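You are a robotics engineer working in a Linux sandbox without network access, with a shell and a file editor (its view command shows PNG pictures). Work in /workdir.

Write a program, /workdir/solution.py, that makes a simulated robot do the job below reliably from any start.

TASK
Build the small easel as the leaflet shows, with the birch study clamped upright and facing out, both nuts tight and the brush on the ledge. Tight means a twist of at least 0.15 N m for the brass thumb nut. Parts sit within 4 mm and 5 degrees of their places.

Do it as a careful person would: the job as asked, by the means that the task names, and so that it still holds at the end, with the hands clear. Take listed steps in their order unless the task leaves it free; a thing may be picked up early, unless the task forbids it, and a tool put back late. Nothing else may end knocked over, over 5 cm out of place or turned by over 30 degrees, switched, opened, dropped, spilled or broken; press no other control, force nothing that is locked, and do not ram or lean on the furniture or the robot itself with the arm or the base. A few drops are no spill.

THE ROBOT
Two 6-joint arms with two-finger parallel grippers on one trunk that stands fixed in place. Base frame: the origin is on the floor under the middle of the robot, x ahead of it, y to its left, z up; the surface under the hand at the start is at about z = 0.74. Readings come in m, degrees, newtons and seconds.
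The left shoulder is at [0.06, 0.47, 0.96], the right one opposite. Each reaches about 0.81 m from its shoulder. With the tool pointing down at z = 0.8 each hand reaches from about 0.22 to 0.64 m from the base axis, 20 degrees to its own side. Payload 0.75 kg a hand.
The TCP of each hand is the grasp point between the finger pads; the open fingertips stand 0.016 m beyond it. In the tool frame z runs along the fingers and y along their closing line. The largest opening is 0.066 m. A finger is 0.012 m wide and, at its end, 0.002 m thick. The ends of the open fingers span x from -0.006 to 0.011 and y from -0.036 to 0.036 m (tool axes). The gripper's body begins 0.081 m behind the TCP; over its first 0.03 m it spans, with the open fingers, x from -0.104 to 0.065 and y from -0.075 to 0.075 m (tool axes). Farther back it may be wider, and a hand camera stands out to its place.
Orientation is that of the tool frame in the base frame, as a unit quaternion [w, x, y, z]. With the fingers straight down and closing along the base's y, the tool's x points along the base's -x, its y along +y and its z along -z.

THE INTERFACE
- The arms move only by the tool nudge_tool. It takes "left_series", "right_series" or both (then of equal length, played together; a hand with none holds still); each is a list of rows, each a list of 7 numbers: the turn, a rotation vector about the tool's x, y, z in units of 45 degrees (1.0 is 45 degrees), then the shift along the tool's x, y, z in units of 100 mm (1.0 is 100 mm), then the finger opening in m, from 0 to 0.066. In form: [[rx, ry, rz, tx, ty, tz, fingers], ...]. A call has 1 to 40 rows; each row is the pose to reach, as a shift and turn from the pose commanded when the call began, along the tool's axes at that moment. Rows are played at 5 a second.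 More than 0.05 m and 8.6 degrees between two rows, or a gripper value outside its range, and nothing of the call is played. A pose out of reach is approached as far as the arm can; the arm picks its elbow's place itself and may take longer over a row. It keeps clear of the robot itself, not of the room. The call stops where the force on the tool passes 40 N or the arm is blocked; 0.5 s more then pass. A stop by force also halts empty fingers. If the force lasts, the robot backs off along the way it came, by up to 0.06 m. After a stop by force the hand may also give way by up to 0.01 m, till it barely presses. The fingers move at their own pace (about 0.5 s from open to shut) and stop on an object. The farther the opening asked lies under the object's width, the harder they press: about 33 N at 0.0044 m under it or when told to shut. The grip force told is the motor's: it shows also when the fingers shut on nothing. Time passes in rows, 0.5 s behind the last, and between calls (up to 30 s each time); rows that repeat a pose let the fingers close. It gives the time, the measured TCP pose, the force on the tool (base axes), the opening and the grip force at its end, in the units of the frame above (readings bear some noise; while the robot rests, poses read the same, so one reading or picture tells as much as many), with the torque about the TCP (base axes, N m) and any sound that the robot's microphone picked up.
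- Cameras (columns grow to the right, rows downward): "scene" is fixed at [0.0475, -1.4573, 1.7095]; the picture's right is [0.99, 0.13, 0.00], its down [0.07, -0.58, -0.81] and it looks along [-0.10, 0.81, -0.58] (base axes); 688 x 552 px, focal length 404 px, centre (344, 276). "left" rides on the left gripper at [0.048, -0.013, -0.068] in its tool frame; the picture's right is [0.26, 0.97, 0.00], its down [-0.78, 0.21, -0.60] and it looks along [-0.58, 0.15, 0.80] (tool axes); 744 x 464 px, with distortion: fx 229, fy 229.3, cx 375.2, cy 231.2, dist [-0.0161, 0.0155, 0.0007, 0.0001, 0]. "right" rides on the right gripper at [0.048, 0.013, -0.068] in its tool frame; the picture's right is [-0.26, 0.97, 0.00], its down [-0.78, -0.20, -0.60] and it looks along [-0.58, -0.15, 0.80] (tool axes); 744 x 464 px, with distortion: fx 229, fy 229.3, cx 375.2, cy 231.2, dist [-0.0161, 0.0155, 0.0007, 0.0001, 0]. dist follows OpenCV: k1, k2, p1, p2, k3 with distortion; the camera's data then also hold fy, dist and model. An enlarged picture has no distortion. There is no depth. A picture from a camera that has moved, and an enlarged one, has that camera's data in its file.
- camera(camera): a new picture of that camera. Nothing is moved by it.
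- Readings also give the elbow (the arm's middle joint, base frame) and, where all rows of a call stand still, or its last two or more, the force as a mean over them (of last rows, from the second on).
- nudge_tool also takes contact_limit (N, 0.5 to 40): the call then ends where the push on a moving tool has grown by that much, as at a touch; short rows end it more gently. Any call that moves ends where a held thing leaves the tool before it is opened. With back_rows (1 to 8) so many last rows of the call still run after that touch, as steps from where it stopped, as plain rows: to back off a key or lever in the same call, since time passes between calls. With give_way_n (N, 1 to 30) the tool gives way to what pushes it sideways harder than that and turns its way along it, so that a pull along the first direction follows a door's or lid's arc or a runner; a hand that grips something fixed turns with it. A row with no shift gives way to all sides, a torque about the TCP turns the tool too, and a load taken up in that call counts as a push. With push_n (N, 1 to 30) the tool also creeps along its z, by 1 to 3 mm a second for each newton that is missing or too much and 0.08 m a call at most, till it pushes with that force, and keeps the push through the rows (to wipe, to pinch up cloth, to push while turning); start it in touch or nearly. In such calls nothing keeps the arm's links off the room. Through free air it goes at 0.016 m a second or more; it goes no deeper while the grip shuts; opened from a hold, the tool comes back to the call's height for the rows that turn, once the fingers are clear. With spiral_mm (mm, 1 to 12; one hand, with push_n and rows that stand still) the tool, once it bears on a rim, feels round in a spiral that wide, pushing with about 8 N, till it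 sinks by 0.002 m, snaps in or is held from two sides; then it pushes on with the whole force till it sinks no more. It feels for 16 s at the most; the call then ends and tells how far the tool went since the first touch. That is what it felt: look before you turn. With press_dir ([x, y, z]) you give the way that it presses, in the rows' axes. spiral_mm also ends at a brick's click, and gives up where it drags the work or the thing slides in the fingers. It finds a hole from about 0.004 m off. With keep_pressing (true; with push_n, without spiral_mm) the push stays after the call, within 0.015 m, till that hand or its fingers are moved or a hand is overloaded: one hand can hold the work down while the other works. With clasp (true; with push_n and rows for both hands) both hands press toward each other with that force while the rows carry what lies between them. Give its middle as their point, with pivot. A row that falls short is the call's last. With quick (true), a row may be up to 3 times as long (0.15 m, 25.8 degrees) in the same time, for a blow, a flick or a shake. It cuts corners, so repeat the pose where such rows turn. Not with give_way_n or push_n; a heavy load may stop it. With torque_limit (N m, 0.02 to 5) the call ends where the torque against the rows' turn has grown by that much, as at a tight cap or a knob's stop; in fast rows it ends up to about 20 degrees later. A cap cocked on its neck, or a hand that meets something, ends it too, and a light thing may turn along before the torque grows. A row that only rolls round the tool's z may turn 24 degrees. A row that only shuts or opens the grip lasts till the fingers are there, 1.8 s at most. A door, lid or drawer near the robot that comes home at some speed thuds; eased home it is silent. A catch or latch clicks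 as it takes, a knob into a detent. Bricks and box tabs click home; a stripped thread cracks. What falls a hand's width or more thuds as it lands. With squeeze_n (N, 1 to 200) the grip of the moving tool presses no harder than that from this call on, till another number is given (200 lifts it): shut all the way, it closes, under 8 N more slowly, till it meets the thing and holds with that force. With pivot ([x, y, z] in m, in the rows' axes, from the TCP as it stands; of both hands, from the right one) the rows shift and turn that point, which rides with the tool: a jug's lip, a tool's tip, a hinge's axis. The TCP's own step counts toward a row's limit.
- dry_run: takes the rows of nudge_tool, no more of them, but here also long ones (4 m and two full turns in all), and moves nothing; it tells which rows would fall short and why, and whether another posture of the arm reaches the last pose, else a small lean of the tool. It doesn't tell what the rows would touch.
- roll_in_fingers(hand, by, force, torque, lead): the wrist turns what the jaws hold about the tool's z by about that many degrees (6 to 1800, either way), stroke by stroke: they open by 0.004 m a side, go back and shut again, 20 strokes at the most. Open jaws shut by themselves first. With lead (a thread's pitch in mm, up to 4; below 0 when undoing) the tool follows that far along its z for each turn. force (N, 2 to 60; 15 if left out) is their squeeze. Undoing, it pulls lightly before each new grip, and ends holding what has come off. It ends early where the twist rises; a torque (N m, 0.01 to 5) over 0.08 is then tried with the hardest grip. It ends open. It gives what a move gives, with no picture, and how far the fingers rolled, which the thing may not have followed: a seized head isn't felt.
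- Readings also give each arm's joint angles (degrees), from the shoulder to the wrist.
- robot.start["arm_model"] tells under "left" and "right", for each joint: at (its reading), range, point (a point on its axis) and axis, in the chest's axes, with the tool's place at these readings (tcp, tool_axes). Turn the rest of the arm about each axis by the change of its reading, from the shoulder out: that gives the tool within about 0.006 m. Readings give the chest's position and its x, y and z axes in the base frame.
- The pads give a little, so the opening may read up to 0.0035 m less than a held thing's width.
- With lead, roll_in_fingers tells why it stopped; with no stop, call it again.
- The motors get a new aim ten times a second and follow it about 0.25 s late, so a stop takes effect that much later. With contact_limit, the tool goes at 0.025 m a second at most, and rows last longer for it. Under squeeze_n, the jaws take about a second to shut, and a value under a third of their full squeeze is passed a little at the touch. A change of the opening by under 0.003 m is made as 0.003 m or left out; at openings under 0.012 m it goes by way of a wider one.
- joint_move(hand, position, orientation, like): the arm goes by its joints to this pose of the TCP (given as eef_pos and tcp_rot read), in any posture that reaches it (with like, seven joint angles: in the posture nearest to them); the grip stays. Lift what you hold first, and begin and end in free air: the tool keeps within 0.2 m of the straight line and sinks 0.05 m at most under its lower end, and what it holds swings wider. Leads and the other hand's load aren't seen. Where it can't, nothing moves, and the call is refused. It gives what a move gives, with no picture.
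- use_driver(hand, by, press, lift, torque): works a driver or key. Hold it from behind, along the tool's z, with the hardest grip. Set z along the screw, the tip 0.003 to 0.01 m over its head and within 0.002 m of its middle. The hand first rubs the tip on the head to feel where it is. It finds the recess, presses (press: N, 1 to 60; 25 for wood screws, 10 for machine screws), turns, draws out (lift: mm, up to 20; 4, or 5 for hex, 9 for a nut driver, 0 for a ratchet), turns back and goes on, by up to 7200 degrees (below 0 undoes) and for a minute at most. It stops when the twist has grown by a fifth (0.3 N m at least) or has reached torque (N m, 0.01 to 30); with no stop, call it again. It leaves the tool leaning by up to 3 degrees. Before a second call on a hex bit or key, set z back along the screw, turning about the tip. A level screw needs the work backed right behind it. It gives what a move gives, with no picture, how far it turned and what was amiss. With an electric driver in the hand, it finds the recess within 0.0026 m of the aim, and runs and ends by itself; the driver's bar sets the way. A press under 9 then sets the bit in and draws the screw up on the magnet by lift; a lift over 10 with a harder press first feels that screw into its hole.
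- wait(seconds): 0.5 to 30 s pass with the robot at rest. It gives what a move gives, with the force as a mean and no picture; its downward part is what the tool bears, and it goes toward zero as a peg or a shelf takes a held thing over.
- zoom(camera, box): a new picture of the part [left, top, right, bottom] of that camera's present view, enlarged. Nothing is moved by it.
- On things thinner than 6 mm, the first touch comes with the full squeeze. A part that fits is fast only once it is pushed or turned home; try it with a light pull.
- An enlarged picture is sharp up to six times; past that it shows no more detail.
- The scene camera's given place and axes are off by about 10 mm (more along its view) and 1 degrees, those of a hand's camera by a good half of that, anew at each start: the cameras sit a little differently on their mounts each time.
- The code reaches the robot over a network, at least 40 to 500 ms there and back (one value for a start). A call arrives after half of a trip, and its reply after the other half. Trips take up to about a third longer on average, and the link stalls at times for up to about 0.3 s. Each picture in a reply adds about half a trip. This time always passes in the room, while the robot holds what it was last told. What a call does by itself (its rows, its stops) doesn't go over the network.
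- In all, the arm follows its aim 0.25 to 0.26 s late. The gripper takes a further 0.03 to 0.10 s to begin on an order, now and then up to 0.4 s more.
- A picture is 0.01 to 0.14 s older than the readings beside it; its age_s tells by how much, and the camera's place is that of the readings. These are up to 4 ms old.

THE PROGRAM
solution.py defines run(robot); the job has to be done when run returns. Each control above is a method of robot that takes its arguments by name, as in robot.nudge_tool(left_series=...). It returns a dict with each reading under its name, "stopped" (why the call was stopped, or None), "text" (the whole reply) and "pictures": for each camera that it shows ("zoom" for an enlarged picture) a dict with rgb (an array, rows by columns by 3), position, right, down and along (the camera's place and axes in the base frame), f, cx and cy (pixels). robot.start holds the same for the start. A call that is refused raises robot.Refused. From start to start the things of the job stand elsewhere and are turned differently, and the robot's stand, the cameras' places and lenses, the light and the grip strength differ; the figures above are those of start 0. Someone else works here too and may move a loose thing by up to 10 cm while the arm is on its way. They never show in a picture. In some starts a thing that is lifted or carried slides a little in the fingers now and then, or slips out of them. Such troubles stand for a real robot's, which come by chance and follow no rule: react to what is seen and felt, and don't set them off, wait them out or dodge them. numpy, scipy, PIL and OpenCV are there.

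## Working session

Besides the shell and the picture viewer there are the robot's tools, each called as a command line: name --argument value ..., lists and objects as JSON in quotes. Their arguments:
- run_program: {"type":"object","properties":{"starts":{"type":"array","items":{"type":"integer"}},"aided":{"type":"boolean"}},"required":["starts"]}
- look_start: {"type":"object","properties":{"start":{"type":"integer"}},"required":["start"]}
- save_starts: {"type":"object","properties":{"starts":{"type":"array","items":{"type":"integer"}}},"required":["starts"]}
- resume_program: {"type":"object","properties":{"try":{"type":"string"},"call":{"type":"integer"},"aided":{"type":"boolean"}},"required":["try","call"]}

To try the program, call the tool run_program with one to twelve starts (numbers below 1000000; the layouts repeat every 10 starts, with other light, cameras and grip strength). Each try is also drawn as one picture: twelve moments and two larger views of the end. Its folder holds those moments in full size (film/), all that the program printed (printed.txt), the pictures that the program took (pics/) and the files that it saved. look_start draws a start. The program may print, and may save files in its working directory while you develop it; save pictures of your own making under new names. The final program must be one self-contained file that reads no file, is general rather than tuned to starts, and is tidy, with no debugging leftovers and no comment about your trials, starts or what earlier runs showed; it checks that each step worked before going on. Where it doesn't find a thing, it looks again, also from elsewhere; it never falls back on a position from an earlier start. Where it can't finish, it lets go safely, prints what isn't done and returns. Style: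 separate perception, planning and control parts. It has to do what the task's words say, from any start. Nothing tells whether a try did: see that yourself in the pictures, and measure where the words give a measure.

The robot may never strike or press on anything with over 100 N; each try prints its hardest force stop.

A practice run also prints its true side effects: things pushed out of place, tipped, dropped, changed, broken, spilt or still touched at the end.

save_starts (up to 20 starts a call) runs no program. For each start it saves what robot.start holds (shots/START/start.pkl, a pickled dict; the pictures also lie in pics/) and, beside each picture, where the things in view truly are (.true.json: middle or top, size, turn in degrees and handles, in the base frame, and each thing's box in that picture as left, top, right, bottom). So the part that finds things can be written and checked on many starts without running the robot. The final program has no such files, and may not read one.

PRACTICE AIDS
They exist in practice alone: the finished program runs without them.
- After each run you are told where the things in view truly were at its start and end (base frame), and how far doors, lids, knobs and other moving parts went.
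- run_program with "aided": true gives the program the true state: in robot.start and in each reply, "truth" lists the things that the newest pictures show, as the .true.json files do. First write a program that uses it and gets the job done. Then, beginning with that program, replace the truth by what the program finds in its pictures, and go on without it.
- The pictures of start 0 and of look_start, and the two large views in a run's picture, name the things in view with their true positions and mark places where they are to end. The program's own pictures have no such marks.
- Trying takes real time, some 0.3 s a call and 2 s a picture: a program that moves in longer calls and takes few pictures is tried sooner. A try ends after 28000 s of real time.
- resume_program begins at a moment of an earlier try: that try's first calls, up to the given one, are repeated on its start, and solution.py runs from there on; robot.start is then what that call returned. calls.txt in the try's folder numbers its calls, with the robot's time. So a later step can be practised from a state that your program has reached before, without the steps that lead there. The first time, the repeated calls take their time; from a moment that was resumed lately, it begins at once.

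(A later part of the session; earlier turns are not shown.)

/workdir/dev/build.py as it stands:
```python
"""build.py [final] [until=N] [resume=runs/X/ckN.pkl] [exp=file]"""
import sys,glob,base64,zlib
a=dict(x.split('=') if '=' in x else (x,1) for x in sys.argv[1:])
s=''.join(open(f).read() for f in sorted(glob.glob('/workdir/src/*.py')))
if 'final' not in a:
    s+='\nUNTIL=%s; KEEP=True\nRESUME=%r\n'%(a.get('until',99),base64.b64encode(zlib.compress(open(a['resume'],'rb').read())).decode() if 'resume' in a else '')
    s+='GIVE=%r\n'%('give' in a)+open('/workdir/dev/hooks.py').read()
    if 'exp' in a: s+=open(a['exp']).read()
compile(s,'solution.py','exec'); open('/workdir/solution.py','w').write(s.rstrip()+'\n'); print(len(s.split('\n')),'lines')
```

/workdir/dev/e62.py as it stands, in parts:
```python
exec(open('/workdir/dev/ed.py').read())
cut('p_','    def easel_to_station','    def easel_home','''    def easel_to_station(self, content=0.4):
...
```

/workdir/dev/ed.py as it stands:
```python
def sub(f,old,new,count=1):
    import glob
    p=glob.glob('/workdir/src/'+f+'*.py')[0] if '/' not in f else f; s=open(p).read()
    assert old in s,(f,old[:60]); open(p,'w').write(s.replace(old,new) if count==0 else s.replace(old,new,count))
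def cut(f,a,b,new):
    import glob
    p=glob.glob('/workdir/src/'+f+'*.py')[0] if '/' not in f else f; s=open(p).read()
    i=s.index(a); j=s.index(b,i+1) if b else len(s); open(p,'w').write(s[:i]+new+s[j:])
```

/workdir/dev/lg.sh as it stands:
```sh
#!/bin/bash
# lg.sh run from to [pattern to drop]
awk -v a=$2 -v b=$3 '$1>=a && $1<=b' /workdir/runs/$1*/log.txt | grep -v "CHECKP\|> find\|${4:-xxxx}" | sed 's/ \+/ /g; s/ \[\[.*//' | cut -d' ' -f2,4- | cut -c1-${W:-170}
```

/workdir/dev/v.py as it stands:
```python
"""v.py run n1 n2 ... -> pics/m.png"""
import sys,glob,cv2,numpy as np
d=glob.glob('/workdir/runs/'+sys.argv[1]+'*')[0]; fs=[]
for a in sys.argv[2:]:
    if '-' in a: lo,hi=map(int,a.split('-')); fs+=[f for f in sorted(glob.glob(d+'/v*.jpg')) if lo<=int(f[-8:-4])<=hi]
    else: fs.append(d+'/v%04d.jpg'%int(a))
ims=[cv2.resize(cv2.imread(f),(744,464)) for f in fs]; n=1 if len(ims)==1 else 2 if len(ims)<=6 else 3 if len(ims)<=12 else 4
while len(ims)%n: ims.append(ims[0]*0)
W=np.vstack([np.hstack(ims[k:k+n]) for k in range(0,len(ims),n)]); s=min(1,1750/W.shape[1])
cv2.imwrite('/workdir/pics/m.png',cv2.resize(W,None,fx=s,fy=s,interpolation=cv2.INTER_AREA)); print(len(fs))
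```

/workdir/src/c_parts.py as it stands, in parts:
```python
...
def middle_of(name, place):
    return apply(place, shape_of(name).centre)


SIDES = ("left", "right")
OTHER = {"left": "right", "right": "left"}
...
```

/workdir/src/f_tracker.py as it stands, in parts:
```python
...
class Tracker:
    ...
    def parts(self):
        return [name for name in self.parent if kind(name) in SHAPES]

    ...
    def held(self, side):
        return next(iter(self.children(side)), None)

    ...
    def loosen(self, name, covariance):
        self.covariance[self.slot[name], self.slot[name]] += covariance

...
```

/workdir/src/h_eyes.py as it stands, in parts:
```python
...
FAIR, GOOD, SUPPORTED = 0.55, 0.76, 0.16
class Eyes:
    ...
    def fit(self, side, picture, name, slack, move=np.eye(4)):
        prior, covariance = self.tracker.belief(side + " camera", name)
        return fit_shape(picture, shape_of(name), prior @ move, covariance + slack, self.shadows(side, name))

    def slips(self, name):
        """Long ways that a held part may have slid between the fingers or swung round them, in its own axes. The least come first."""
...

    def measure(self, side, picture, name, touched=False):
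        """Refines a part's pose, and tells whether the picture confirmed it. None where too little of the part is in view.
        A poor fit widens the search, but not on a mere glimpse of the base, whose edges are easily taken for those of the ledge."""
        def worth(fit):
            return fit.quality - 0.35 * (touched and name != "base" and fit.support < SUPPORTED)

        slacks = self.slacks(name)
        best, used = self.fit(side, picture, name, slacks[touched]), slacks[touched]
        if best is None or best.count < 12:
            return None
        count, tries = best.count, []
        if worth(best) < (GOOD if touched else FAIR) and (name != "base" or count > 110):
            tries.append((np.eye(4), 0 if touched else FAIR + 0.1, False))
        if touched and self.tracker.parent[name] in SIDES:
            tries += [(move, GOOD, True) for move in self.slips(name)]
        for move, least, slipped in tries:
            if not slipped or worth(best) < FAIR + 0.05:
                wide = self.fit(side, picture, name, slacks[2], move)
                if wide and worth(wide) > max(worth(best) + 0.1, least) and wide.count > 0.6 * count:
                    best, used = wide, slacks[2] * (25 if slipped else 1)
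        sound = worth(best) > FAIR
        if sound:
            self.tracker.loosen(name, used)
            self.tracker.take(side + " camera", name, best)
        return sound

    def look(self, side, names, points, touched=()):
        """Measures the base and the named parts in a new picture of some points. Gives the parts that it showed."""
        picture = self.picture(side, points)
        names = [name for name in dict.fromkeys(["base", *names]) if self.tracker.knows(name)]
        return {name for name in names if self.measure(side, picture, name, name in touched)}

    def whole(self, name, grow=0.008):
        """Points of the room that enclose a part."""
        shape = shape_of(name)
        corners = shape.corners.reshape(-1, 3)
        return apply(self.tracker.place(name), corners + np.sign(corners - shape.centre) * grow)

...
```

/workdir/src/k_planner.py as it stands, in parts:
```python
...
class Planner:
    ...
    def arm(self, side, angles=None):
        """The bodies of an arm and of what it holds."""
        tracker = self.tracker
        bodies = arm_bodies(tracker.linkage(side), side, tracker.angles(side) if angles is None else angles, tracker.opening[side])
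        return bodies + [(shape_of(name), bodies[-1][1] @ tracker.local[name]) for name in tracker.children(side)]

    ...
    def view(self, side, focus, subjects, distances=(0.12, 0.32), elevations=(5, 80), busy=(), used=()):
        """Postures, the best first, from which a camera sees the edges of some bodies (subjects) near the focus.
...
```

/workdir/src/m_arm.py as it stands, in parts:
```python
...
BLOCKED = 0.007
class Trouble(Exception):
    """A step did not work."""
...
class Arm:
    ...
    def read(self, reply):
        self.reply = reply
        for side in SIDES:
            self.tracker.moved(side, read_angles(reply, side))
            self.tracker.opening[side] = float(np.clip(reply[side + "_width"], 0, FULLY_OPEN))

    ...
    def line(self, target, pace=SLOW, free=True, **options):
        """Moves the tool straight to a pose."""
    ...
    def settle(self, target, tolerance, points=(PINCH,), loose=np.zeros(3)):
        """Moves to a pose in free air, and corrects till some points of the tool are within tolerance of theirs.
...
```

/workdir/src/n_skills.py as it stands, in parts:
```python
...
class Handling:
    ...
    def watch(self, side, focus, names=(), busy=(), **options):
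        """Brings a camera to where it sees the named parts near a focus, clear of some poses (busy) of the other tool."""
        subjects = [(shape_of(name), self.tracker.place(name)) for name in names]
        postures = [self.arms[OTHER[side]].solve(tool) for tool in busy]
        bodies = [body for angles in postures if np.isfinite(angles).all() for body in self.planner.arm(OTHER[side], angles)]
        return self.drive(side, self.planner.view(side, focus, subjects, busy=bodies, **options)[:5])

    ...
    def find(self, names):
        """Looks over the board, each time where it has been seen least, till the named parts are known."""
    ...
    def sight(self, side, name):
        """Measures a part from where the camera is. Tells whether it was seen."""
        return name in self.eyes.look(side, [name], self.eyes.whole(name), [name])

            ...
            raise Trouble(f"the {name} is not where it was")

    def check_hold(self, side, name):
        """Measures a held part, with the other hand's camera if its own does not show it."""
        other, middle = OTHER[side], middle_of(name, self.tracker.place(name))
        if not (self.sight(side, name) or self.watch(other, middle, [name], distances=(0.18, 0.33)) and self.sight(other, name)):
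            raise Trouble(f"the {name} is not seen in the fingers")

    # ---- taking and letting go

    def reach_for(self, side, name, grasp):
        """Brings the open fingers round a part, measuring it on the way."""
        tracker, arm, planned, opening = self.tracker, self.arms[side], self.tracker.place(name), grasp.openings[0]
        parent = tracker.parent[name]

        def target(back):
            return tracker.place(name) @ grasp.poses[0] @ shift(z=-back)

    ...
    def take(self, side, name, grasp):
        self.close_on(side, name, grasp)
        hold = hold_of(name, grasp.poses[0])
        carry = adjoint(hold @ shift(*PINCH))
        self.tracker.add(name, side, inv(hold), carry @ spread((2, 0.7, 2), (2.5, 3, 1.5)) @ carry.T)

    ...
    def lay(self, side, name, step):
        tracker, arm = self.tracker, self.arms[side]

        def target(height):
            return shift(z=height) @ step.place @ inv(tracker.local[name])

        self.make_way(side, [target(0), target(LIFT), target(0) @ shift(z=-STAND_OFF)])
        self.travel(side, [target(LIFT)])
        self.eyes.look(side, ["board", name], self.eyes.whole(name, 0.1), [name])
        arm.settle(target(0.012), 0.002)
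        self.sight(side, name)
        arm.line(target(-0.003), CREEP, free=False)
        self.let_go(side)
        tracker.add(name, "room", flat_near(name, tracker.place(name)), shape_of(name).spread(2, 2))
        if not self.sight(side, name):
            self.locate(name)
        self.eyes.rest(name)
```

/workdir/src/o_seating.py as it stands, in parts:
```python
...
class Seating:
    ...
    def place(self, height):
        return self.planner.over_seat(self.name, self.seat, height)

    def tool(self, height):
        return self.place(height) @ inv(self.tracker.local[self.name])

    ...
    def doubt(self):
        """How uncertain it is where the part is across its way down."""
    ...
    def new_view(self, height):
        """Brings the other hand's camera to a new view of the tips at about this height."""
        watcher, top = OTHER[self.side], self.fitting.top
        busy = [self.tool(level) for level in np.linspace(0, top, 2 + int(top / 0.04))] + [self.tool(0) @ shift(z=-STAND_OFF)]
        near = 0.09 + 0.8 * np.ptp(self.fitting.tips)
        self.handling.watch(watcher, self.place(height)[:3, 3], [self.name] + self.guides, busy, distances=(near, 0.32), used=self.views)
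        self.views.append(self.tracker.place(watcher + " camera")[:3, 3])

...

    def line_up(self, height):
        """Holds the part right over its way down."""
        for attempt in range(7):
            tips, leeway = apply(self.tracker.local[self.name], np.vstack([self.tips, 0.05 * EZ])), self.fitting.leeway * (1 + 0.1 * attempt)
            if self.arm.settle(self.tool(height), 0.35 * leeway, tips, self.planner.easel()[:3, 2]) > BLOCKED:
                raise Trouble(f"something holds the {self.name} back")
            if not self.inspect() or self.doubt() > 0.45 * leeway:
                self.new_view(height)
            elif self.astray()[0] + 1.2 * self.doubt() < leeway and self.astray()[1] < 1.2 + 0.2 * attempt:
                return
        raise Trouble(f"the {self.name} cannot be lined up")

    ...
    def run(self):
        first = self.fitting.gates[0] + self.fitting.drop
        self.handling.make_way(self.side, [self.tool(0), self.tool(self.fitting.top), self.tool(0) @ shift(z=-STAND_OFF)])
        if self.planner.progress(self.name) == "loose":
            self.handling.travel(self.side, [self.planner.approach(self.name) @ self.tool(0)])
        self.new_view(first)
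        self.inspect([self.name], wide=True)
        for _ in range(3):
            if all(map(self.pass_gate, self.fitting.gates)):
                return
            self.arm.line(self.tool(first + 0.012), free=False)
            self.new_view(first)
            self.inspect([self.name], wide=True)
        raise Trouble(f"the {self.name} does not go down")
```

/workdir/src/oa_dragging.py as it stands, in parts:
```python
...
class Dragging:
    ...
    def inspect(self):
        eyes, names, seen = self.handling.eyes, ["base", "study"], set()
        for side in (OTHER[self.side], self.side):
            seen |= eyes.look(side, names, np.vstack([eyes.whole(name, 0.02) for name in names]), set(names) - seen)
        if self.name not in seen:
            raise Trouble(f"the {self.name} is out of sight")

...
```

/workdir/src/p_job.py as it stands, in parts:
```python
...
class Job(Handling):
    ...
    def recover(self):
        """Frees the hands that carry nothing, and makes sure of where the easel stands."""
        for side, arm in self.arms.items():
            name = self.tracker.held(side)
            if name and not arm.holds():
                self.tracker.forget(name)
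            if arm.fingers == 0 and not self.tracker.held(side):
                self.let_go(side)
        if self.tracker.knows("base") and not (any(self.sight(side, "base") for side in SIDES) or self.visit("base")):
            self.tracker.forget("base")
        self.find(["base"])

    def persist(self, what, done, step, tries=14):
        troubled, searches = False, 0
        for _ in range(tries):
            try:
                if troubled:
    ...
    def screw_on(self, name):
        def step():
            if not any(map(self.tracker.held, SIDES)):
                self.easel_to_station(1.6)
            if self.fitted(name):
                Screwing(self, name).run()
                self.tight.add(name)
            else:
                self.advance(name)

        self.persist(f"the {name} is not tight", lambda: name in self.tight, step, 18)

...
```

```bash
cd /workdir; cp -r src backup/src_13; cat > /tmp/e1.py <<'EOF'
exec(open('/workdir/dev/ed.py').read())
cut('h_','    def measure(self','    def look(self','''    def measure(self, side, picture, name, touched=False):
        """Refines a part's pose, and tells whether the picture confirmed it. None where too little of the part is in view.
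        A poor fit widens the search, but not on a mere glimpse of the base, whose edges are easily taken for those of the ledge.
        The hand that holds the study sees it edge on: that may refine its pose, but cannot tell whether it has slid."""
        def worth(fit):
            return fit.quality - 0.35 * (touched and name != "base" and fit.support < SUPPORTED)

        slacks, edge_on = self.slacks(name), name == "study" and self.tracker.parent[name] == side
        best, used = None if edge_on and touched else self.fit(side, picture, name, slacks[touched]), slacks[touched]
        if best is None or best.count < 12:
            return None
        count, tries = best.count, []
        if worth(best) < (GOOD if touched else FAIR) and (name != "base" or count > 110) and not edge_on:
            tries.append((np.eye(4), 0 if touched else FAIR + 0.1, False))
        if touched and self.tracker.parent[name] in SIDES:
            tries += [(move, GOOD, True) for move in self.slips(name)]
        for move, least, slipped in tries:
            if not slipped or worth(best) < FAIR + 0.05:
                wide = self.fit(side, picture, name, slacks[2], move)
                if wide and worth(wide) > max(worth(best) + 0.1, least) and wide.count > 0.6 * count:
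                    best, used = wide, slacks[2] * (25 if slipped else 1)
        sound = worth(best) > FAIR
        if sound:
            self.tracker.loosen(name, used)
            self.tracker.take(side + " camera", name, best)
        return sound and not edge_on

''')
cut('n_','    def check_hold(self','    # ---- taking and','''    def check_hold(self, side, name):
        """Measures a held part, with the other hand's camera if its own does not show it."""
        other, views = OTHER[side], []
        if self.sight(side, name):
            return
        for _ in range(3):
            self.watch(other, middle_of(name, self.tracker.place(name)), [name], distances=(0.18, 0.42), used=views)
            views.append(self.tracker.place(other + " camera")[:3, 3])
            if name in self.eyes.look(other, [name], self.eyes.whole(name, 0.03), [name]):
                return
        raise Trouble(f"the {name} is not seen in the fingers")

''')
sub('n_','''        self.eyes.look(side, ["board", name], self.eyes.whole(name, 0.1), [name])
        arm.settle(target(0.012), 0.002)
''','''        if name not in self.eyes.look(side, ["board", name], self.eyes.whole(name, 0.1), [name]):
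            self.check_hold(side, name)
        if arm.settle(target(0.012), 0.002) > BLOCKED:
            raise Trouble(f"something holds the {name} back")
''')
sub('o_','''    def line_up(self, height):''','''    def review(self, height):
        """Finds the part from a new view, as it may have slid in the fingers."""
        for _ in range(3):
            self.new_view(height)
            if self.inspect([self.name], wide=True):
                return
        raise Trouble(f"the {self.name} is not seen in the fingers")

    def line_up(self, height):''')
sub('o_','''            if not self.inspect() or self.doubt() > 0.45 * leeway:
                self.new_view(height)
''','''            if not self.inspect():
                self.review(height)
            elif self.doubt() > 0.45 * leeway:
                self.new_view(height)
''')
sub('o_','''        self.new_view(first)
        self.inspect([self.name], wide=True)
        for _ in range(3):
            if all(map(self.pass_gate, self.fitting.gates)):
                return
            self.arm.line(self.tool(first + 0.012), free=False)
            self.new_view(first)
            self.inspect([self.name], wide=True)
''','''        self.review(first)
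        for _ in range(3):
            if all(map(self.pass_gate, self.fitting.gates)):
                return
            self.arm.line(self.tool(first + 0.012), free=False)
            self.review(first)
''')
sub('p_','''        self.find(["base"])

    def persist(self, what, done, step, tries=14):''','''        self.find(["base"])
        for side in filter(self.tracker.held, SIDES):
            with contextlib.suppress(Trouble):
                self.check_hold(side, self.tracker.held(side))

    def persist(self, what, done, step, tries=24):''')
sub('p_','and makes sure of where the easel stands.','and makes sure of where the easel stands and how the other hands hold their parts.')
sub('p_','lambda: name in self.tight, step, 18)','lambda: name in self.tight, step, 28)')
EOF
python /tmp/e1.py; cat dev/hooks.py; sed -n 95,185p src/c_parts.py
```

```text
# ---------------------------------------------------------------- DEV HOOKS
import pickle,time,base64,zlib,traceback,os
np.set_printoptions(precision=1,suppress=True,linewidth=200)
class Counting:
    def __init__(s,robot,n): s.robot,s.start,s.n,s.clock,s.truth=robot,robot.start,n,0,{}
    def __getattr__(s,name):
        f=getattr(s.robot,name)
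        if name=='Refused': return f
        def call(**kw):
            s.n+=1; r=f(**kw); s.clock=r.get('clock',s.clock)
            if r.get('truth'): s.truth=r['truth']
            extra=[l for l in r['text'].split('\n') if not l.startswith(('left_','right_','chest','clock','right joints','left joints','stops so far','truth')) and name not in('zoom','camera')]
            if extra: log('   !',name,' | '.join(extra)[:600])
            return r
        return call
R=None; LOGF=None; SHOTS=[]; CUR=[None]
def log(*a):
    LOGF.write('%4d %5.0f '%(R.n,R.clock)+' '.join(str(x) for x in a)+'\n'); LOGF.flush()
def short(v):
    if isinstance(v,np.ndarray): return str((v[:3,3]*1e3)) if v.shape==(4,4) else (str(v.round(3)) if v.size<4 else '..')
    if isinstance(v,Grasps): return 'pinch%s z%s y%s'%(apply(v.poses[0],PINCH)*1e3,v.poses[0][:3,2],v.poses[0][:3,1])
    if isinstance(v,Step): return '%s %.1f'%(v.action,v.cost)
    if isinstance(v,float): return '%.4f'%v
    if isinstance(v,(list,tuple)): return '['+','.join(short(x) for x in v[:4])+']'
    return str(v)[:40]
def trace(cls,name,after=None,before=True):
    f=getattr(cls,name)
    def g(self,*a,**k):
        if before: log('>',name,*map(short,a))
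        r=f(self,*a,**k)
        if after: after(self,r,*a,**k)
        return r
    setattr(cls,name,g)
def flush_pic():
    if CUR[0] is None: return
    n,side,pic,items,state=CUR[0]; CUR[0]=None
    im=np.clip(pic.rgb,0,255).astype(np.uint8); raw=im.copy(); y=16
    for name,fit in items:
        for u,a in zip(fit.outline.pixels,fit.agree): cv2.circle(im,tuple(int(v) for v in np.rint(u*8)),9,(0,200,0) if a>.3 else (255,0,0),-1,cv2.LINE_AA,3)
    cv2.putText(im,'%d %s '%(n,side)+' '.join('%s %.2f'%(a,f.quality) for a,f in items),(4,y),0,.5,(255,0,255),1,cv2.LINE_AA)
    cv2.imwrite('v%04d.jpg'%n,im[...,::-1],[1,85])
    if KEEP: pickle.dump((side,pic.f,pic.centre,pic.tint,state),open('v%04d.pkl'%n,'wb'))
    if items: log('    see',n,side,' '.join('%s %.2f/%d%s'%(a,f.quality,f.count,'/s%.2f'%f.support if f.support<.25 else '') for a,f in items))
def state_of(T): return pickle.dumps(T.__dict__)
def new_pic(eyes,pic,side,*a,**k): flush_pic(); CUR[0]=(R.n,side,pic,[],state_of(eyes.tracker))
trace(Eyes,'picture',new_pic,False)
def took(T,r,frame,name,fit):
    if CUR[0]: CUR[0][3].append((name,fit))
trace(Tracker,'take',took,False)
LAST=[None]
trace(Eyes,'fit',lambda e,f,*a,**k:LAST.__setitem__(0,f if LAST[0] is None or (f and f.quality>LAST[0].quality) else LAST[0]),False)
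def measured(eyes,ok,side,pic,name,*a,**k):
    if ok is not None and not ok and CUR[0]: CUR[0][3].append(('BAD-'+name,LAST[0]))
    LAST[0]=None
trace(Eyes,'measure',measured,False)
for n in ('look','survey','calibrate'): trace(Eyes,n,lambda *a,**k:flush_pic(),False)
def followed(arm,ok,path,pace,free=True,**k):
    T=arm.tracker; goal=T.linkage(arm.side).tool(path[-1])@T.local[arm.side]; e=(arm.tool()-goal)[:3,3]*1e3
    log('    move',arm.side,'%.0fmm'%(1e3*np.linalg.norm(ARM.tool(path[-1])[:3,3]-ARM.tool(path[0])[:3,3])),'' if free else 'contact','' if ok else 'STOPPED','err',e,'%.1fdeg'%apart(goal,arm.tool())[1],'F',np.array(arm.reply[arm.side+'_ft_force']),'w %.1f'%(1e3*T.opening[arm.side]))
trace(Arm,'follow',followed,False)
trace(Arm,'grip',lambda a,r,o:log('    grip',a.side,'%.1f -> %.1f'%(o*1e3,r*1e3),a.reply[a.side+'_finger_force']),False)
trace(Arm,'resume')
trace(Dragging,'inspect',lambda d,r,*a,**k:log('  * drag',d.name,d.tracker.local[d.name][:3,3]*1e3,'yaw %.1f wrist %.1f'%(heading(d.tracker.local[d.name]),d.wrist()[2]),'friction %.1f'%d.friction,'study',(d.tracker.local['study'][:3,3]*1e3),turn_of(inv(SOCKETS)@d.tracker.local['study'])),False)
for n in ('park','find','visit','reach_for','let_go','hand_over','lay','watch'): trace(Handling,n)
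def inspected(s,r,*a,**k):
    T=s.tracker; g=to_twist(inv(T.local[s.name])) 
    log('  * %s offs'%s.name,(s.offsets()*1e3).ravel(),'turn',turn_of(inv(s.place(0))@T.place(s.name)),'doubt %.2f'%(1e3*s.doubt()),'pinch',apply(inv(T.local[s.name]),PINCH)*1e3,'z',(inv(T.local[s.name])[:3,2]*57.3))
trace(Seating,'inspect',inspected,False)
for n in ('line_up','lower'): trace(Seating,n)
trace(Screwing,'sweep',lambda s,r,*a,**k:log('  * twist %.3f idle %.3f roll %.0f small %d'%(s.twist(),np.median(s.idle),s.roll(),s.small_steps)),False)
trace(Screwing,'inspect',lambda s,r,*a,**k:log('  * nut height %.2f'%(1e3*s.height()),apply(inv(s.axis())@s.arm.tool(),NUT_PINCH)*1e3),False)
trace(Planner,'grasp_along',lambda p,r,name,places:log('PLAN drag',name,len(places),short(r) if r else None,places[-1][:3,3]*1e3),False)
for n in ('first_step','next_step'): trace(Planner,n,lambda p,r,name,*a,**k:log('PLAN',name,short(r) if r else None,r and p.tracker.linkage(r[0]).solve(r[2].place@r[1].poses[0]).round()),False)
def report(job):
    T=job.tracker
    for n in T.children('base'):
        k=FITTINGS_OF[kind(n)]; e=min((inv(SOCKETS@s@a)@T.local[n] for s in k.seats for a in k.alike),key=lambda m:apart(m,np.eye(4))[0]+1e-4*apart(m,np.eye(4))[1])
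        log('  = ',n,e[:3,3]*1e3,turn_of(e))
def save(job):
    d={'n':R.n,'T':job.tracker.__dict__,'tint':job.eyes.tint,'lens':{s:(l.f,l.centre,l.size) for s,l in job.eyes.lens.items()},
       'arms':{s:dict(command=a.command,direction=a.direction,fingers=a.fingers,lag=a.lag.__dict__,reply={k:v for k,v in a.reply.items() if k not in('pictures','arm_model')}) for s,a in job.arms.items()},
       'job':{k:v for k,v in job.__dict__.items() if k not in('robot','tracker','arms','eyes','planner','seat')},'step':STEP[0]}
    pickle.dump(d,open('ck%04d.pkl'%R.n,'wb')); log('CHECKPOINT',R.n)
STEP=[0]
_advance=Job.advance
def advance(job,*a,**k): save(job); return _advance(job,*a,**k)
Job.advance=advance
_drag=Job.drag
def drag(job,*a,**k): save(job); return _drag(job,*a,**k)
Job.drag=drag
_init=Trouble.__init__
def tinit(s,*a): log('TROUBLE',*a); _init(s,*a)
Trouble.__init__=tinit
def run(robot):
    global R,LOGF
    LOGF=open('log.txt','w'); t0=time.time()
    if RESUME:
        d=pickle.loads(zlib.decompress(base64.b64decode(RESUME))); R=Counting(robot,d['n'])
        R.start=dict(d['arms']['left']['reply'],pictures={s:dict(f=l[0],cx=l[1][0]+.5,cy=l[1][1]+.5,rgb=np.zeros((l[2][1],l[2][0],3))) for s,l in d['lens'].items()}); R.start['chest position']=[0,0,.96]
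        job=Job(R); job.tracker.__dict__.update(d['T']); job.eyes.tint=d['tint']; job.__dict__.update(d['job'])
        for s,a in d['arms'].items(): job.arms[s].lag.__dict__.update(a.pop('lag')); job.arms[s].__dict__.update(a)
        first=d['step']
    else: R=Counting(robot,0); job=Job(R); first=0
    try:
        if 'experiment' in globals(): experiment(job)
        else:
            for k,step in enumerate(job.steps()):
                if k>=UNTIL: break
                if k>=first: STEP[0]=k; log('STEP',k); save(job); step(); report(job)
            STEP[0]=k+(k<UNTIL)
    except Trouble as t:
        print('Not done:',t); save(job)
        if GIVE: job.give_up()
    except Exception: log(traceback.format_exc()); print(traceback.format_exc()[-900:])
    flush_pic(); save(job)
    T=job.tracker
    for n in T.parts(): log('END',n,T.parent[n],middle_of(n,T.place(n))*1e3,'%.1f'%heading(T.place(n)@(ry(-90) if kind(n) in('mast','upright') else np.eye(4))))
    print('calls',R.n,'clock',R.clock,'real %.0f'%(time.time()-t0),'cpu %.0f'%time.process_time())
LOOSE_PARTS = ("study", "ledge", "mast", "upright 1", "upright 2", "rail", "clamp", "brush", "nut 1", "nut 2")
WAYS_TO_LIE = {
    "base": [np.eye(4)], "brush": [np.eye(4)], "rail": [np.eye(4), ry(90)], "nut": [np.eye(4), rx(180), rx(90)],
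    "upright": [ry(90), ry(90) @ rz(90)], "mast": [ry(90), ry(90) @ rz(90)], "study": [np.eye(4), ry(90), ry(-90)],
    "ledge": [np.eye(4), rx(180), ry(90), ry(-90)], "clamp": [np.eye(4), rx(180), rx(90), ry(90)],
}


def kind(name):
    """'upright 2' is of the kind 'upright'."""
    return name.split()[0]


def shape_of(name):
    return SHAPES[kind(name)]


def laid(name, rotation, x=0.0, y=0.0):
    """The pose of a part that lies on the board, turned so and with its middle at x, y."""
    shape = shape_of(name)
    heights = (shape.point if kind(name) == "nut" else shape.corners) @ rotation[2, :3]
    middle = rotation[:3, :3] @ shape.centre
    return pose(rotation, (x - middle[0], y - middle[1], BOARD_TOP - heights.min()))


def middle_of(name, place):
    return apply(place, shape_of(name).centre)


SIDES = ("left", "right")
OTHER = {"left": "right", "right": "left"}
SHOULDERS = {"left": shift(0.06, 0.47, 0), "right": shift(0.06, -0.47, 0)}
MOUNTS = {"left": pose(turn([-31.2, -23.96, 72.41]), [0.0485, -0.0125, -0.0668]),
          "right": pose(turn([-25.71, -33.35, 100.82]), [0.0473, 0.0116, -0.0684])}
FINGER = [(-81, -21, 21, 6, 22), (-58, -27, 28, 6, 23), (-40, -23, 21, 5.5, 24), (-22, -15.4, 15.9, 3.8, 18.7), (16, -1.35, 8.55, -0.13, 1.5)]
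FULLY_OPEN = 0.066
PINCH = np.array([0.003, 0, 0.014])


def finger_section(z, opening, sign, more=0.0):
    x0, x1, y0, y1 = (np.interp(z, [row[0] for row in FINGER], [row[k] for row in FINGER]) for k in range(1, 5))
    return (z, x0 - more, x1 + more, *sorted((sign * (opening / 2 + y0 - min(more, 0.6)), sign * (opening / 2 + y1 + more))))


def finger_tips(opening):
    """The straight ends of both fingers, whose edges show how the camera is mounted."""
    shape = Shape("finger", 1)
    for sign in (1, -1):
        shape.loft([finger_section(z, 1000 * opening, sign) for z in (-22, 16)], radius=0, ends=(False, True))
    return shape.done()


@functools.lru_cache(maxsize=None)
def finger_shadows(millimetres):
    """Both fingers, a little enlarged, as they hide things from a camera."""
    shape = Shape("finger")
    for sign in (1, -1):
        for levels, more in (((-22, 16.8), 0.9), ((-36, -21), 1.5), ((-58, -33), 4), ((-81, -57), 4)):
            shape.loft([finger_section(z, millimetres, sign, more) for z in levels], radius=0, edges=False)
    return shape.box(span(24), span(75), (-100, -72), edges=False).done()


@functools.lru_cache(maxsize=None)
def finger_blocks(millimetres):
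    """Both fingers in thin slices, as they collide."""
    shape, levels = Shape("finger"), (-81, -58, -44, -30, -17, -6, 2, 8, 13, 16)
    for sign, pair in itertools.product((1, -1), zip(levels, levels[1:])):
        shape.loft([finger_section(z, millimetres, sign) for z in pair], edges=False)
    return shape.done()


def solid_boxes(*boxes):
    shape = Shape("robot")
    for x, y, z, *frame in boxes:
        shape.box(x, y, z, frame=frame[0] if frame else np.eye(4), edges=False)
    return shape.done()


def hand_shape(side):
    """The last block is the one that can meet the arm's own forearm."""
    return solid_boxes((span(22), span(75), (-100, -81)), (span(29), span(75), (-116, -100)), ((-45, 26), span(26), (-165, -105)),
                       (span(28), span(32), (-222, -160)), (span(10), span(10), (-28, -2), MOUNTS[side]),
                       ((20, 55), span(6, 1000 * MOUNTS[side][1, 3]), (-96, -80)), ((-70, -30), span(14), (-150, -118)),
                       ((-28, 23), span(23), (-17, 21), shift(-0.085, 0, -0.126) @ ry(25)))


HANDS = {side: hand_shape(side) for side in SIDES}
LINKS = {1: solid_boxes(((-30, 30), span(45), (0, 320)), ((0, 90), span(50), (270, 335))),
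         2: solid_boxes((span(32), span(40), (-20, 300)))}
```

```bash
cd /workdir; W=140 dev/lg.sh 036_start83 232 250; ls runs/036_start83 | tr '\n' ' '
```

```text
232 move left 50mm contact err [ 0.1 -0.5 0.4] 0.1deg F [ 3.3 -6.6 -2.5] w 29.9
233 see 233 left base 0.81/71 mast 0.90/190
234 see 234 right base 0.94/130 BAD-mast 0.55/156/s0.21
234 = ledge [ 0.8 -0. 0.7] [-0.2 -0.3 -0.3]
234 = mast [-1.5 0.1 -1. ] [ 0. 1.8 -0. ]
234 = upright 1 [-0.5 0.4 1.5] [0.1 1.6 0.2]
234 = upright 2 [ 1.1 -0.3 1.4] [-0. -1.6 -1. ]
234 STEP 7
234 PLAN study [right,pinch[ 0. -30. 70.] z[ 0. 0.5 -0.9] y[-1. -0. -0.],seat 1.9] [ 29. 40. 67. 33. 70. -70.]
234 > reach_for right study pinch[ 0. -30. 70.] z[ 0. 0.5 -0.9] y[-1. -0. -0.]
235 grip right 25.0 -> 24.6 0.1
236 move right 309mm err [0.8 0.8 0.6] 0.2deg F [-8.3 -1.4 -0.4] w 24.6
236 grip right 25.0 -> 24.6 0.2
237 see 237 right base 1.00/63 study 0.99/280
238 move right 46mm err [0. 0.3 0.3] 0.3deg F [-0.2 -0.2 0.5] w 24.6
239 see 239 right study 0.96/314
240 move right 30mm err [-0.1 -0.2 0.9] 0.3deg F [-0.1 -0.3 1.2] w 24.6
241 see 241 right study 0.93/227
242 move right 21mm err [-0.2 -0.8 0.5] 0.4deg F [ 1.1 -0.2 1.9] w 24.6
243 grip right 0.0 -> 11.5 33.1
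244 move right 55mm err [ 0.2 0.5 -0.6] 0.3deg F [ 1.6 0.8 -4.8] w 11.5
245 see 245 right base 0.94/70 study 0.93/56
245 PLAN study [right,pinch[ 2.2 -33.1 84.6] z[-0. 0.7 -0.7] y[-1. -0. 0.],seat 1.0] [ 26. 38. 74. 49. 66. -82.]
246 move right 252mm err [ 0.5 -0.5 -0.2] 0.2deg F [-2.5 -1.7 -2.3] w 11.5
246 > watch left [ 0.5 -0.1 0.8] [study,ledge]
247 move left 38mm err [0. 0.3 0.3] 0.3deg F [ 2.4 -5.7 -2. ] w 29.9
248 see 248 right BAD-base 0.24/108/s0.00 study 0.69/80
249 see 249 left base 0.56/191/s0.17 ledge 0.63/517 BAD-study 0.50/438/s0.14
249 * study offs [-29.7 -9.7 49.1 -30.9 -9.6 53.8] turn [-3.3 -2.9 -0.8] doubt 1.59 pinch [ 7.4 -27.8 71.8] z [ -3.3 42. -38.8]
249 > line_up 0.0120
250 move right 56mm err [-2.9 10.1 23.7] 2.3deg F [-6.5 -2.9 14.7] w 12.4
calls.txt ck0000.pkl ck0028.pkl ck0030.pkl ck0042.pkl ck0051.pkl ck0061.pkl ck0079.pkl ck0091.pkl ck0106.pkl ck0138.pkl ck0148.pkl ck0166.pkl ck0203.pkl ck0212.pkl ck0234.pkl ck0245.pkl ck0257.pkl ck0267.pkl ck0283.pkl ck0309.pkl ck0312.pkl ck0315.pkl ck0318.pkl ck0324.pkl ck0327.pkl ck0330.pkl ck0341.pkl ck0344.pkl ck0346.pkl ck0350.pkl film film.png log.txt pics printed.txt solution.py v0003.jpg v0003.pkl v0005.jpg v0005.pkl v0008.jpg v0008.pkl v0010.jpg v0010.pkl v0011.jpg v0011.pkl v0012.jpg v0012.pkl v0013.jpg v0013.pkl v0014.jpg v0014.pkl v0016.jpg v0016.pkl v0017.jpg v0017.pkl v0018.jpg v0018.pkl v0019.jpg v0019.pkl v0020.jpg v0020.pkl v0021.jpg v0021.pkl v0022.jpg v0022.pkl v0023.jpg v0023.pkl v0024.jpg v0024.pkl v0025.jpg v0025.pkl v0027.jpg v0027.pkl v0028.jpg v0028.pkl v0030.jpg v0030.pkl v0034.jpg v0034.pkl v0036.jpg v0036.pkl v0042.jpg v0042.pkl v0044.jpg v0044.pkl v0046.jpg v0046.pkl v0051.jpg v0051.pkl v0054.jpg v0054.pkl v0057.jpg v0057.pkl v0061.jpg v0061.pkl v0064.jpg v0064.pkl v0065.jpg v0065.pkl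 v0067.jpg v0067.pkl v0068.jpg v0068.pkl v0070.jpg v0070.pkl v0071.jpg v0071.pkl v0073.jpg v0073.pkl v0074.jpg v0074.pkl v0078.jpg v0078.pkl v0079.jpg v0079.pkl v0083.jpg v0083.pkl v0085.jpg v0085.pkl v0087.jpg v0087.pkl v0091.jpg v0091.pkl v0093.jpg v0093.pkl v0096.jpg v0096.pkl v0098.jpg v0098.pkl v0100.jpg v0100.pkl v0106.jpg v0106.pkl v0110.jpg v0110.pkl v0111.jpg v0111.pkl v0116.jpg v0116.pkl v0117.jpg v0117.pkl v0122.jpg v0122.pkl v0123.jpg v0123.pkl v0126.jpg v0126.pkl v0127.jpg v0127.pkl v0129.jpg v0129.pkl v0130.jpg v0130.pkl v0132.jpg v0132.pkl v0133.jpg v0133.pkl v0137.jpg v0137.pkl v0138.jpg v0138.pkl v0141.jpg v0141.pkl v0143.jpg v0143.pkl v0148.jpg v0148.pkl v0151.jpg v0151.pkl v0155.jpg v0155.pkl v0157.jpg v0157.pkl v0159.jpg v0159.pkl v0166.jpg v0166.pkl v0170.jpg v0170.pkl v0171.jpg v0171.pkl v0173.jpg v0173.pkl v0174.jpg v0174.pkl v0176.jpg v0176.pkl v0177.jpg v0177.pkl v0179.jpg v0179.pkl v0180.jpg v0180.pkl v0182.jpg v0182.pkl v0183.jpg v0183.pkl v0185.jpg v0185.pkl v0186.jpg v0186.pkl v0188.jpg v0188.pkl v0189.jpg v0189.pkl v0191.jpg v0191.pkl v0192.jpg v0192.pkl v0194.jpg v0194.pkl v0195.jpg v0195.pkl v0197.jpg v0197.pkl v0198.jpg v0198.pkl v0202.jpg v0202.pkl v0203.jpg v0203.pkl v0206.jpg v0206.pkl v0208.jpg v0208.pkl v0212.jpg v0212.pkl v0216.jpg v0216.pkl v0217.jpg v0217.pkl v0219.jpg v0219.pkl v0220.jpg v0220.pkl v0222.jpg v0222.pkl v0223.jpg v0223.pkl v0225.jpg v0225.pkl v0226.jpg v0226.pkl v0228.jpg v0228.pkl v0229.jpg v0229.pkl v0233.jpg v0233.pkl v0234.jpg v0234.pkl v0237.jpg v0237.pkl v0239.jpg v0239.pkl v0241.jpg v0241.pkl v0245.jpg v0245.pkl v0248.jpg v0248.pkl v0249.jpg v0249.pkl v0254.jpg v0254.pkl v0255.jpg v0255.pkl v0257.jpg v0257.pkl v0261.jpg v0261.pkl v0262.jpg v0262.pkl v0267.jpg v0267.pkl v0269.jpg v0269.pkl v0273.jpg v0273.pkl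 v0278.jpg v0278.pkl v0280.jpg v0280.pkl v0282.jpg v0282.pkl v0283.jpg v0283.pkl v0288.jpg v0288.pkl v0290.jpg v0290.pkl v0292.jpg v0292.pkl v0293.jpg v0293.pkl v0295.jpg v0295.pkl v0297.jpg v0297.pkl v0299.jpg v0299.pkl v0301.jpg v0301.pkl v0303.jpg v0303.pkl v0305.jpg v0305.pkl v0306.jpg v0306.pkl v0308.jpg v0308.pkl v0309.jpg v0309.pkl v0311.jpg v0311.pkl v0312.jpg v0312.pkl v0314.jpg v0314.pkl v0315.jpg v0315.pkl v0317.jpg v0317.pkl v0318.jpg v0318.pkl v0320.jpg v0320.pkl v0321.jpg v0321.pkl v0323.jpg v0323.pkl v0324.jpg v0324.pkl v0326.jpg v0326.pkl v0327.jpg v0327.pkl v0329.jpg v0329.pkl v0330.jpg v0330.pkl v0332.jpg v0332.pkl v0335.jpg v0335.pkl v0337.jpg v0337.pkl v0338.jpg v0338.pkl v0340.jpg v0340.pkl v0341.jpg v0341.pkl v0343.jpg v0343.pkl v0344.jpg v0344.pkl v0346.jpg v0346.pkl v0347.jpg v0347.pkl 
```

```bash
cd /workdir; python dev/lint.py; python dev/build.py until=10 resume=runs/036_start83/ck0234.pkl; head -3 runs/036_start83/calls.txt; sed -n '233,236p' runs/036_start83/calls.txt | cut -c1-120; ls runs | tail -5
```

```text
lines 2895 longest 146
3019 lines
1 1.3 s joint_move
2 2.5 s nudge_tool
3 2.5 s zoom
233 328.0 s zoom
234 328.2 s zoom
235 330.3 s nudge_tool
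236 338.7 s nudge_tool
036_start87
036_start88
036_start89
036_start93
036_start96
```

resume_program --try "036_start83" --call 234

```text
start 83: the program ran to its end; ended at 433 s after 76 calls; force stops 0; side effects: none; picture: runs/037_start83/film.png
truly, at the start (base frame, m): easel upright middle [0.475, 0.151, 0.759], turned -92.0 degrees; easel upright middle [0.485, 0.209, 0.759], turned -88.0 degrees; easel mast middle [0.465, 0.257, 0.759], turned -89.0 degrees; easel ledge middle [0.407, -0.23, 0.761], turned -21.0 degrees; birch study middle [0.625, -0.275, 0.813], turned -90.0 degrees; easel clamp block middle [0.384, -0.393, 0.759], turned -35.0 degrees; easel head rail middle [0.46, 0.312, 0.758], turned -1.0 degrees; sable brush middle [0.345, -0.02, 0.765], turned -107.0 degrees; brass thumb nut middle [0.656, 0.227, 0.759], turned -164.0 degrees; folded painting t-shirt middle [0.47, 0.515, 0.771], turned -89.0 degrees; folded painting t-shirt middle [0.48, 0.519, 0.75], turned -91.0 degrees; easel base middle [0.507, -0.02, 0.774], turned -90.0 degrees; easel work board middle [0.49, -0.02, 0.759], turned -90.0 degrees
truly, at the end (base frame, m): easel upright middle [0.501, -0.09, 0.878], turned 90.0 degrees; easel upright middle [0.501, 0.05, 0.878], turned -90.0 degrees; easel mast middle [0.503, -0.019, 0.887], turned -90.0 degrees; easel ledge middle [0.471, -0.019, 0.807], turned -90.0 degrees; birch study middle [0.484, -0.019, 0.872], turned -90.0 degrees; easel clamp block middle [0.384, -0.394, 0.759], turned -35.0 degrees; easel head rail middle [0.46, 0.312, 0.758], turned -1.0 degrees; sable brush middle [0.345, -0.02, 0.765], turned -91.0 degrees; brass thumb nut middle [0.656, 0.227, 0.759], turned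 -163.0 degrees; brass thumb nut middle [0.359, 0.108, 0.759], turned 140.0 degrees; easel base middle [0.507, -0.02, 0.774], turned -90.0 degrees; easel work board middle [0.49, -0.02, 0.759], turned -90.0 degrees; easel leaflet middle [0.88, -0.078, 0.873], turned -89.0 degrees
calls 310 clock 432.7 real 209 cpu 7
```

```bash
cd /workdir; W=140 dev/lg.sh 037_start83 243 285; python dev/v.py 037_start83 245 247 2>&1 | tail -1
```

```text
243 grip right 0.0 -> 11.5 33.2
244 move right 55mm err [ 0.5 -0.2 -0.9] 0.3deg F [ 1.3 -0.5 -5.4] w 11.5
245 see 245 right base 0.96/70
245 > watch left [ 0.6 -0.3 0.9] [study]
246 move left 141mm err [ 0.2 -0.3 -1.3] 0.3deg F [-0.5 0.8 0.3] w 29.9
247 see 247 left base 0.90/63 study 0.98/436
247 PLAN study [right,pinch[ -0.5 -24.5 104. ] z[ 0. 0.5 -0.9] y[-1. -0. -0.],seat 0.9] [ 30. 39. 62. 32. 74. -67.]
247 > park left
248 move left 586mm err [0.4 0. 0.2] 0.2deg F [ 2.2 -1.1 1.5] w 29.9
249 move right 258mm err [-1.5 -1.3 -2.6] 0.6deg F [ 4.3 3.3 -1.2] w 11.5
249 > watch left [ 0.5 -0.1 0.8] [study,ledge]
250 move left 500mm err [-0.6 -0.7 -0.1] 0.2deg F [-1.5 5.9 -0.1] w 29.9
252 see 252 left base 0.77/159 ledge 0.67/766 study 0.97/323
252 * study offs [-31.6 -9.7 32.8 -31.5 -9.5 38.3] turn [-4. 0.3 0. ] doubt 0.54 pinch [ -0.7 -24.2 106.1] z [ 0.2 32.2 -47.4]
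252 > line_up 0.0120
253 move right 41mm err [ 0.1 -0.7 0. ] 0.2deg F [-5.8 -3.1 -1.5] w 11.5
254 move right 1mm err [ 0.9 0.2 -0.2] 0.3deg F [-4.1 -2.2 -2.2] w 11.5
255 move right 1mm err [ 0.2 0.3 -0.8] 0.1deg F [-5.7 -3.4 -2.1] w 11.5
256 see 256 right base 1.00/19 ledge 0.75/266 study 0.92/162 BAD-study 0.92/162
257 see 257 left base 0.69/268 ledge 0.71/749 study 0.95/387
257 * study offs [-0.6 -0. 11. -0.2 -0. 11. ] turn [-0. 0. 0.3] doubt 0.28 pinch [ -0. -24.2 106.2] z [ 0.2 32.1 -47.5]
257 > lower -0.0030
258 move right 14mm contact err [1.8 0.1 3.7] 0.7deg F [ 4.3 -0.6 7.7] w 11.5
259 see 259 right base 1.00/20 ledge 0.76/262
260 see 260 left base 0.69/268 ledge 0.73/703 study 0.96/316
260 * study offs [1.1 0.4 1. 0.7 0.4 1.1] turn [-0. 0.4 -0.3] doubt 0.54 pinch [ -0. -24.6 106.3] z [ 0.3 32.6 -47.1]
260 > let_go right
262 grip right 24.5 -> 24.4 0.1
263 move right 50mm contact err [0.4 0.6 1. ] 0.4deg F [-0.4 -0.5 -2.1] w 24.4
264 see 264 left base 0.77/177 study 0.93/457
265 see 265 right base 0.89/299 study 0.96/347
265 = study [0.6 0.7 1.4] [-0.1 2. 0.1]
265 = ledge [ 0.8 -0.1 0.9] [-0.1 -0.4 -0.1]
265 = mast [-1.5 -0.2 -1. ] [-0. 1.8 -0. ]
265 = upright 1 [-0.5 0.4 1.4] [0.1 1.6 0.2]
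265 = upright 2 [ 1.1 -0.3 1.4] [-0. -1.6 -1. ]
265 STEP 8
265 = study [0.6 0.7 1.4] [-0.1 2. 0.1]
265 = ledge [ 0.8 -0.1 0.9] [-0.1 -0.4 -0.1]
265 = mast [-1.5 -0.2 -1. ] [-0. 1.8 -0. ]
265 = upright 1 [-0.5 0.4 1.4] [0.1 1.6 0.2]
265 = upright 2 [ 1.1 -0.3 1.4] [-0. -1.6 -1. ]
265 STEP 9
265 > visit study
265 > watch right [ 0.5 -0.1 0.9] [study]
266 move right 17mm err [ 0.5 -0.4 0.2] 0.4deg F [5.2 4.4 0.9] w 24.4
267 see 267 right base 0.96/103 study 0.99/754
267 PLAN drag study 25 [right,pinch[ 0. -83.5 50. ] z[ 0. 1. -0.] y[-1. -0. -0.],25] [470.7 -5.8 809.3]
267 > reach_for right study pinch[ 0. -83.5 50. ] z[ 0. 1. -0.] y[-1. -0. -0.]
267 > park left
268 move left 502mm err [ 0.3 -0. -0.3] 0.1deg F [ 2. -0.7 1.1] w 29.9
269 move right 152mm err [-0.1 -0.2 0.4] 0.4deg F [0.8 0.7 1.1] w 24.4
270 grip right 25.0 -> 24.4 0.0
271 see 271 right base 0.72/276 study 0.93/266
272 move right 30mm err [-0.2 -0. 0.3] 0.3deg F [-2.9 -1.9 1.6] w 24.4
273 see 273 right base 0.74/259 study 0.93/303
274 move right 20mm err [-0.3 0. -0.1] 0.4deg F [-3.8 -1.5 2.5] w 24.4
275 grip right 0.0 -> 11.5 32.8
275 > watch left [ 0.5 -0. 0.9] [base,study]
276 move left 350mm err [-0. -0.6 -0.2] 0.3deg F [-1.6 2.4 -0.1] w 29.9
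277 move right 9mm contact err [ 0.7 -0.9 0. ] 0.3deg F [-3.6 -3.4 3.3] w 11.5
278 see 278 left base 0.81/299 study 0.97/431
279 see 279 right base 0.74/205 study 0.94/124
279 * drag study [-35.9 -61. 59.7] yaw 0.8 wrist 1.0 friction 1.8 study [-35.9 -61. 59.7] [-0. 0.4 0.8]
280 move right 9mm contact err [ 0.8 -1.1 -0. ] 0.6deg F [-1.2 -2.1 3. ] w 11.5
281 see 281 left base 0.81/294 study 0.97/428
282 see 282 right base 0.74/197 study 0.95/125
282 * drag study [-36.2 -53.6 59.8] yaw 0.6 wrist 0.8 friction 2.2 study [-36.2 -53.6 59.8] [-0. 0.3 0.6]
283 move right 9mm contact err [ 0.8 -0.6 0.4] 0.4deg F [-2.9 -2.4 2. ] w 11.5
284 see 284 left base 0.82/279 study 0.97/419
285 see 285 right base 0.78/185 study 0.94/123
285 * drag study [-36.2 -45.4 59.6] yaw 0.7 wrist 1.0 friction 2.4 study [-36.2 -45.4 59.6] [-0.2 0. 0.7]
2
```

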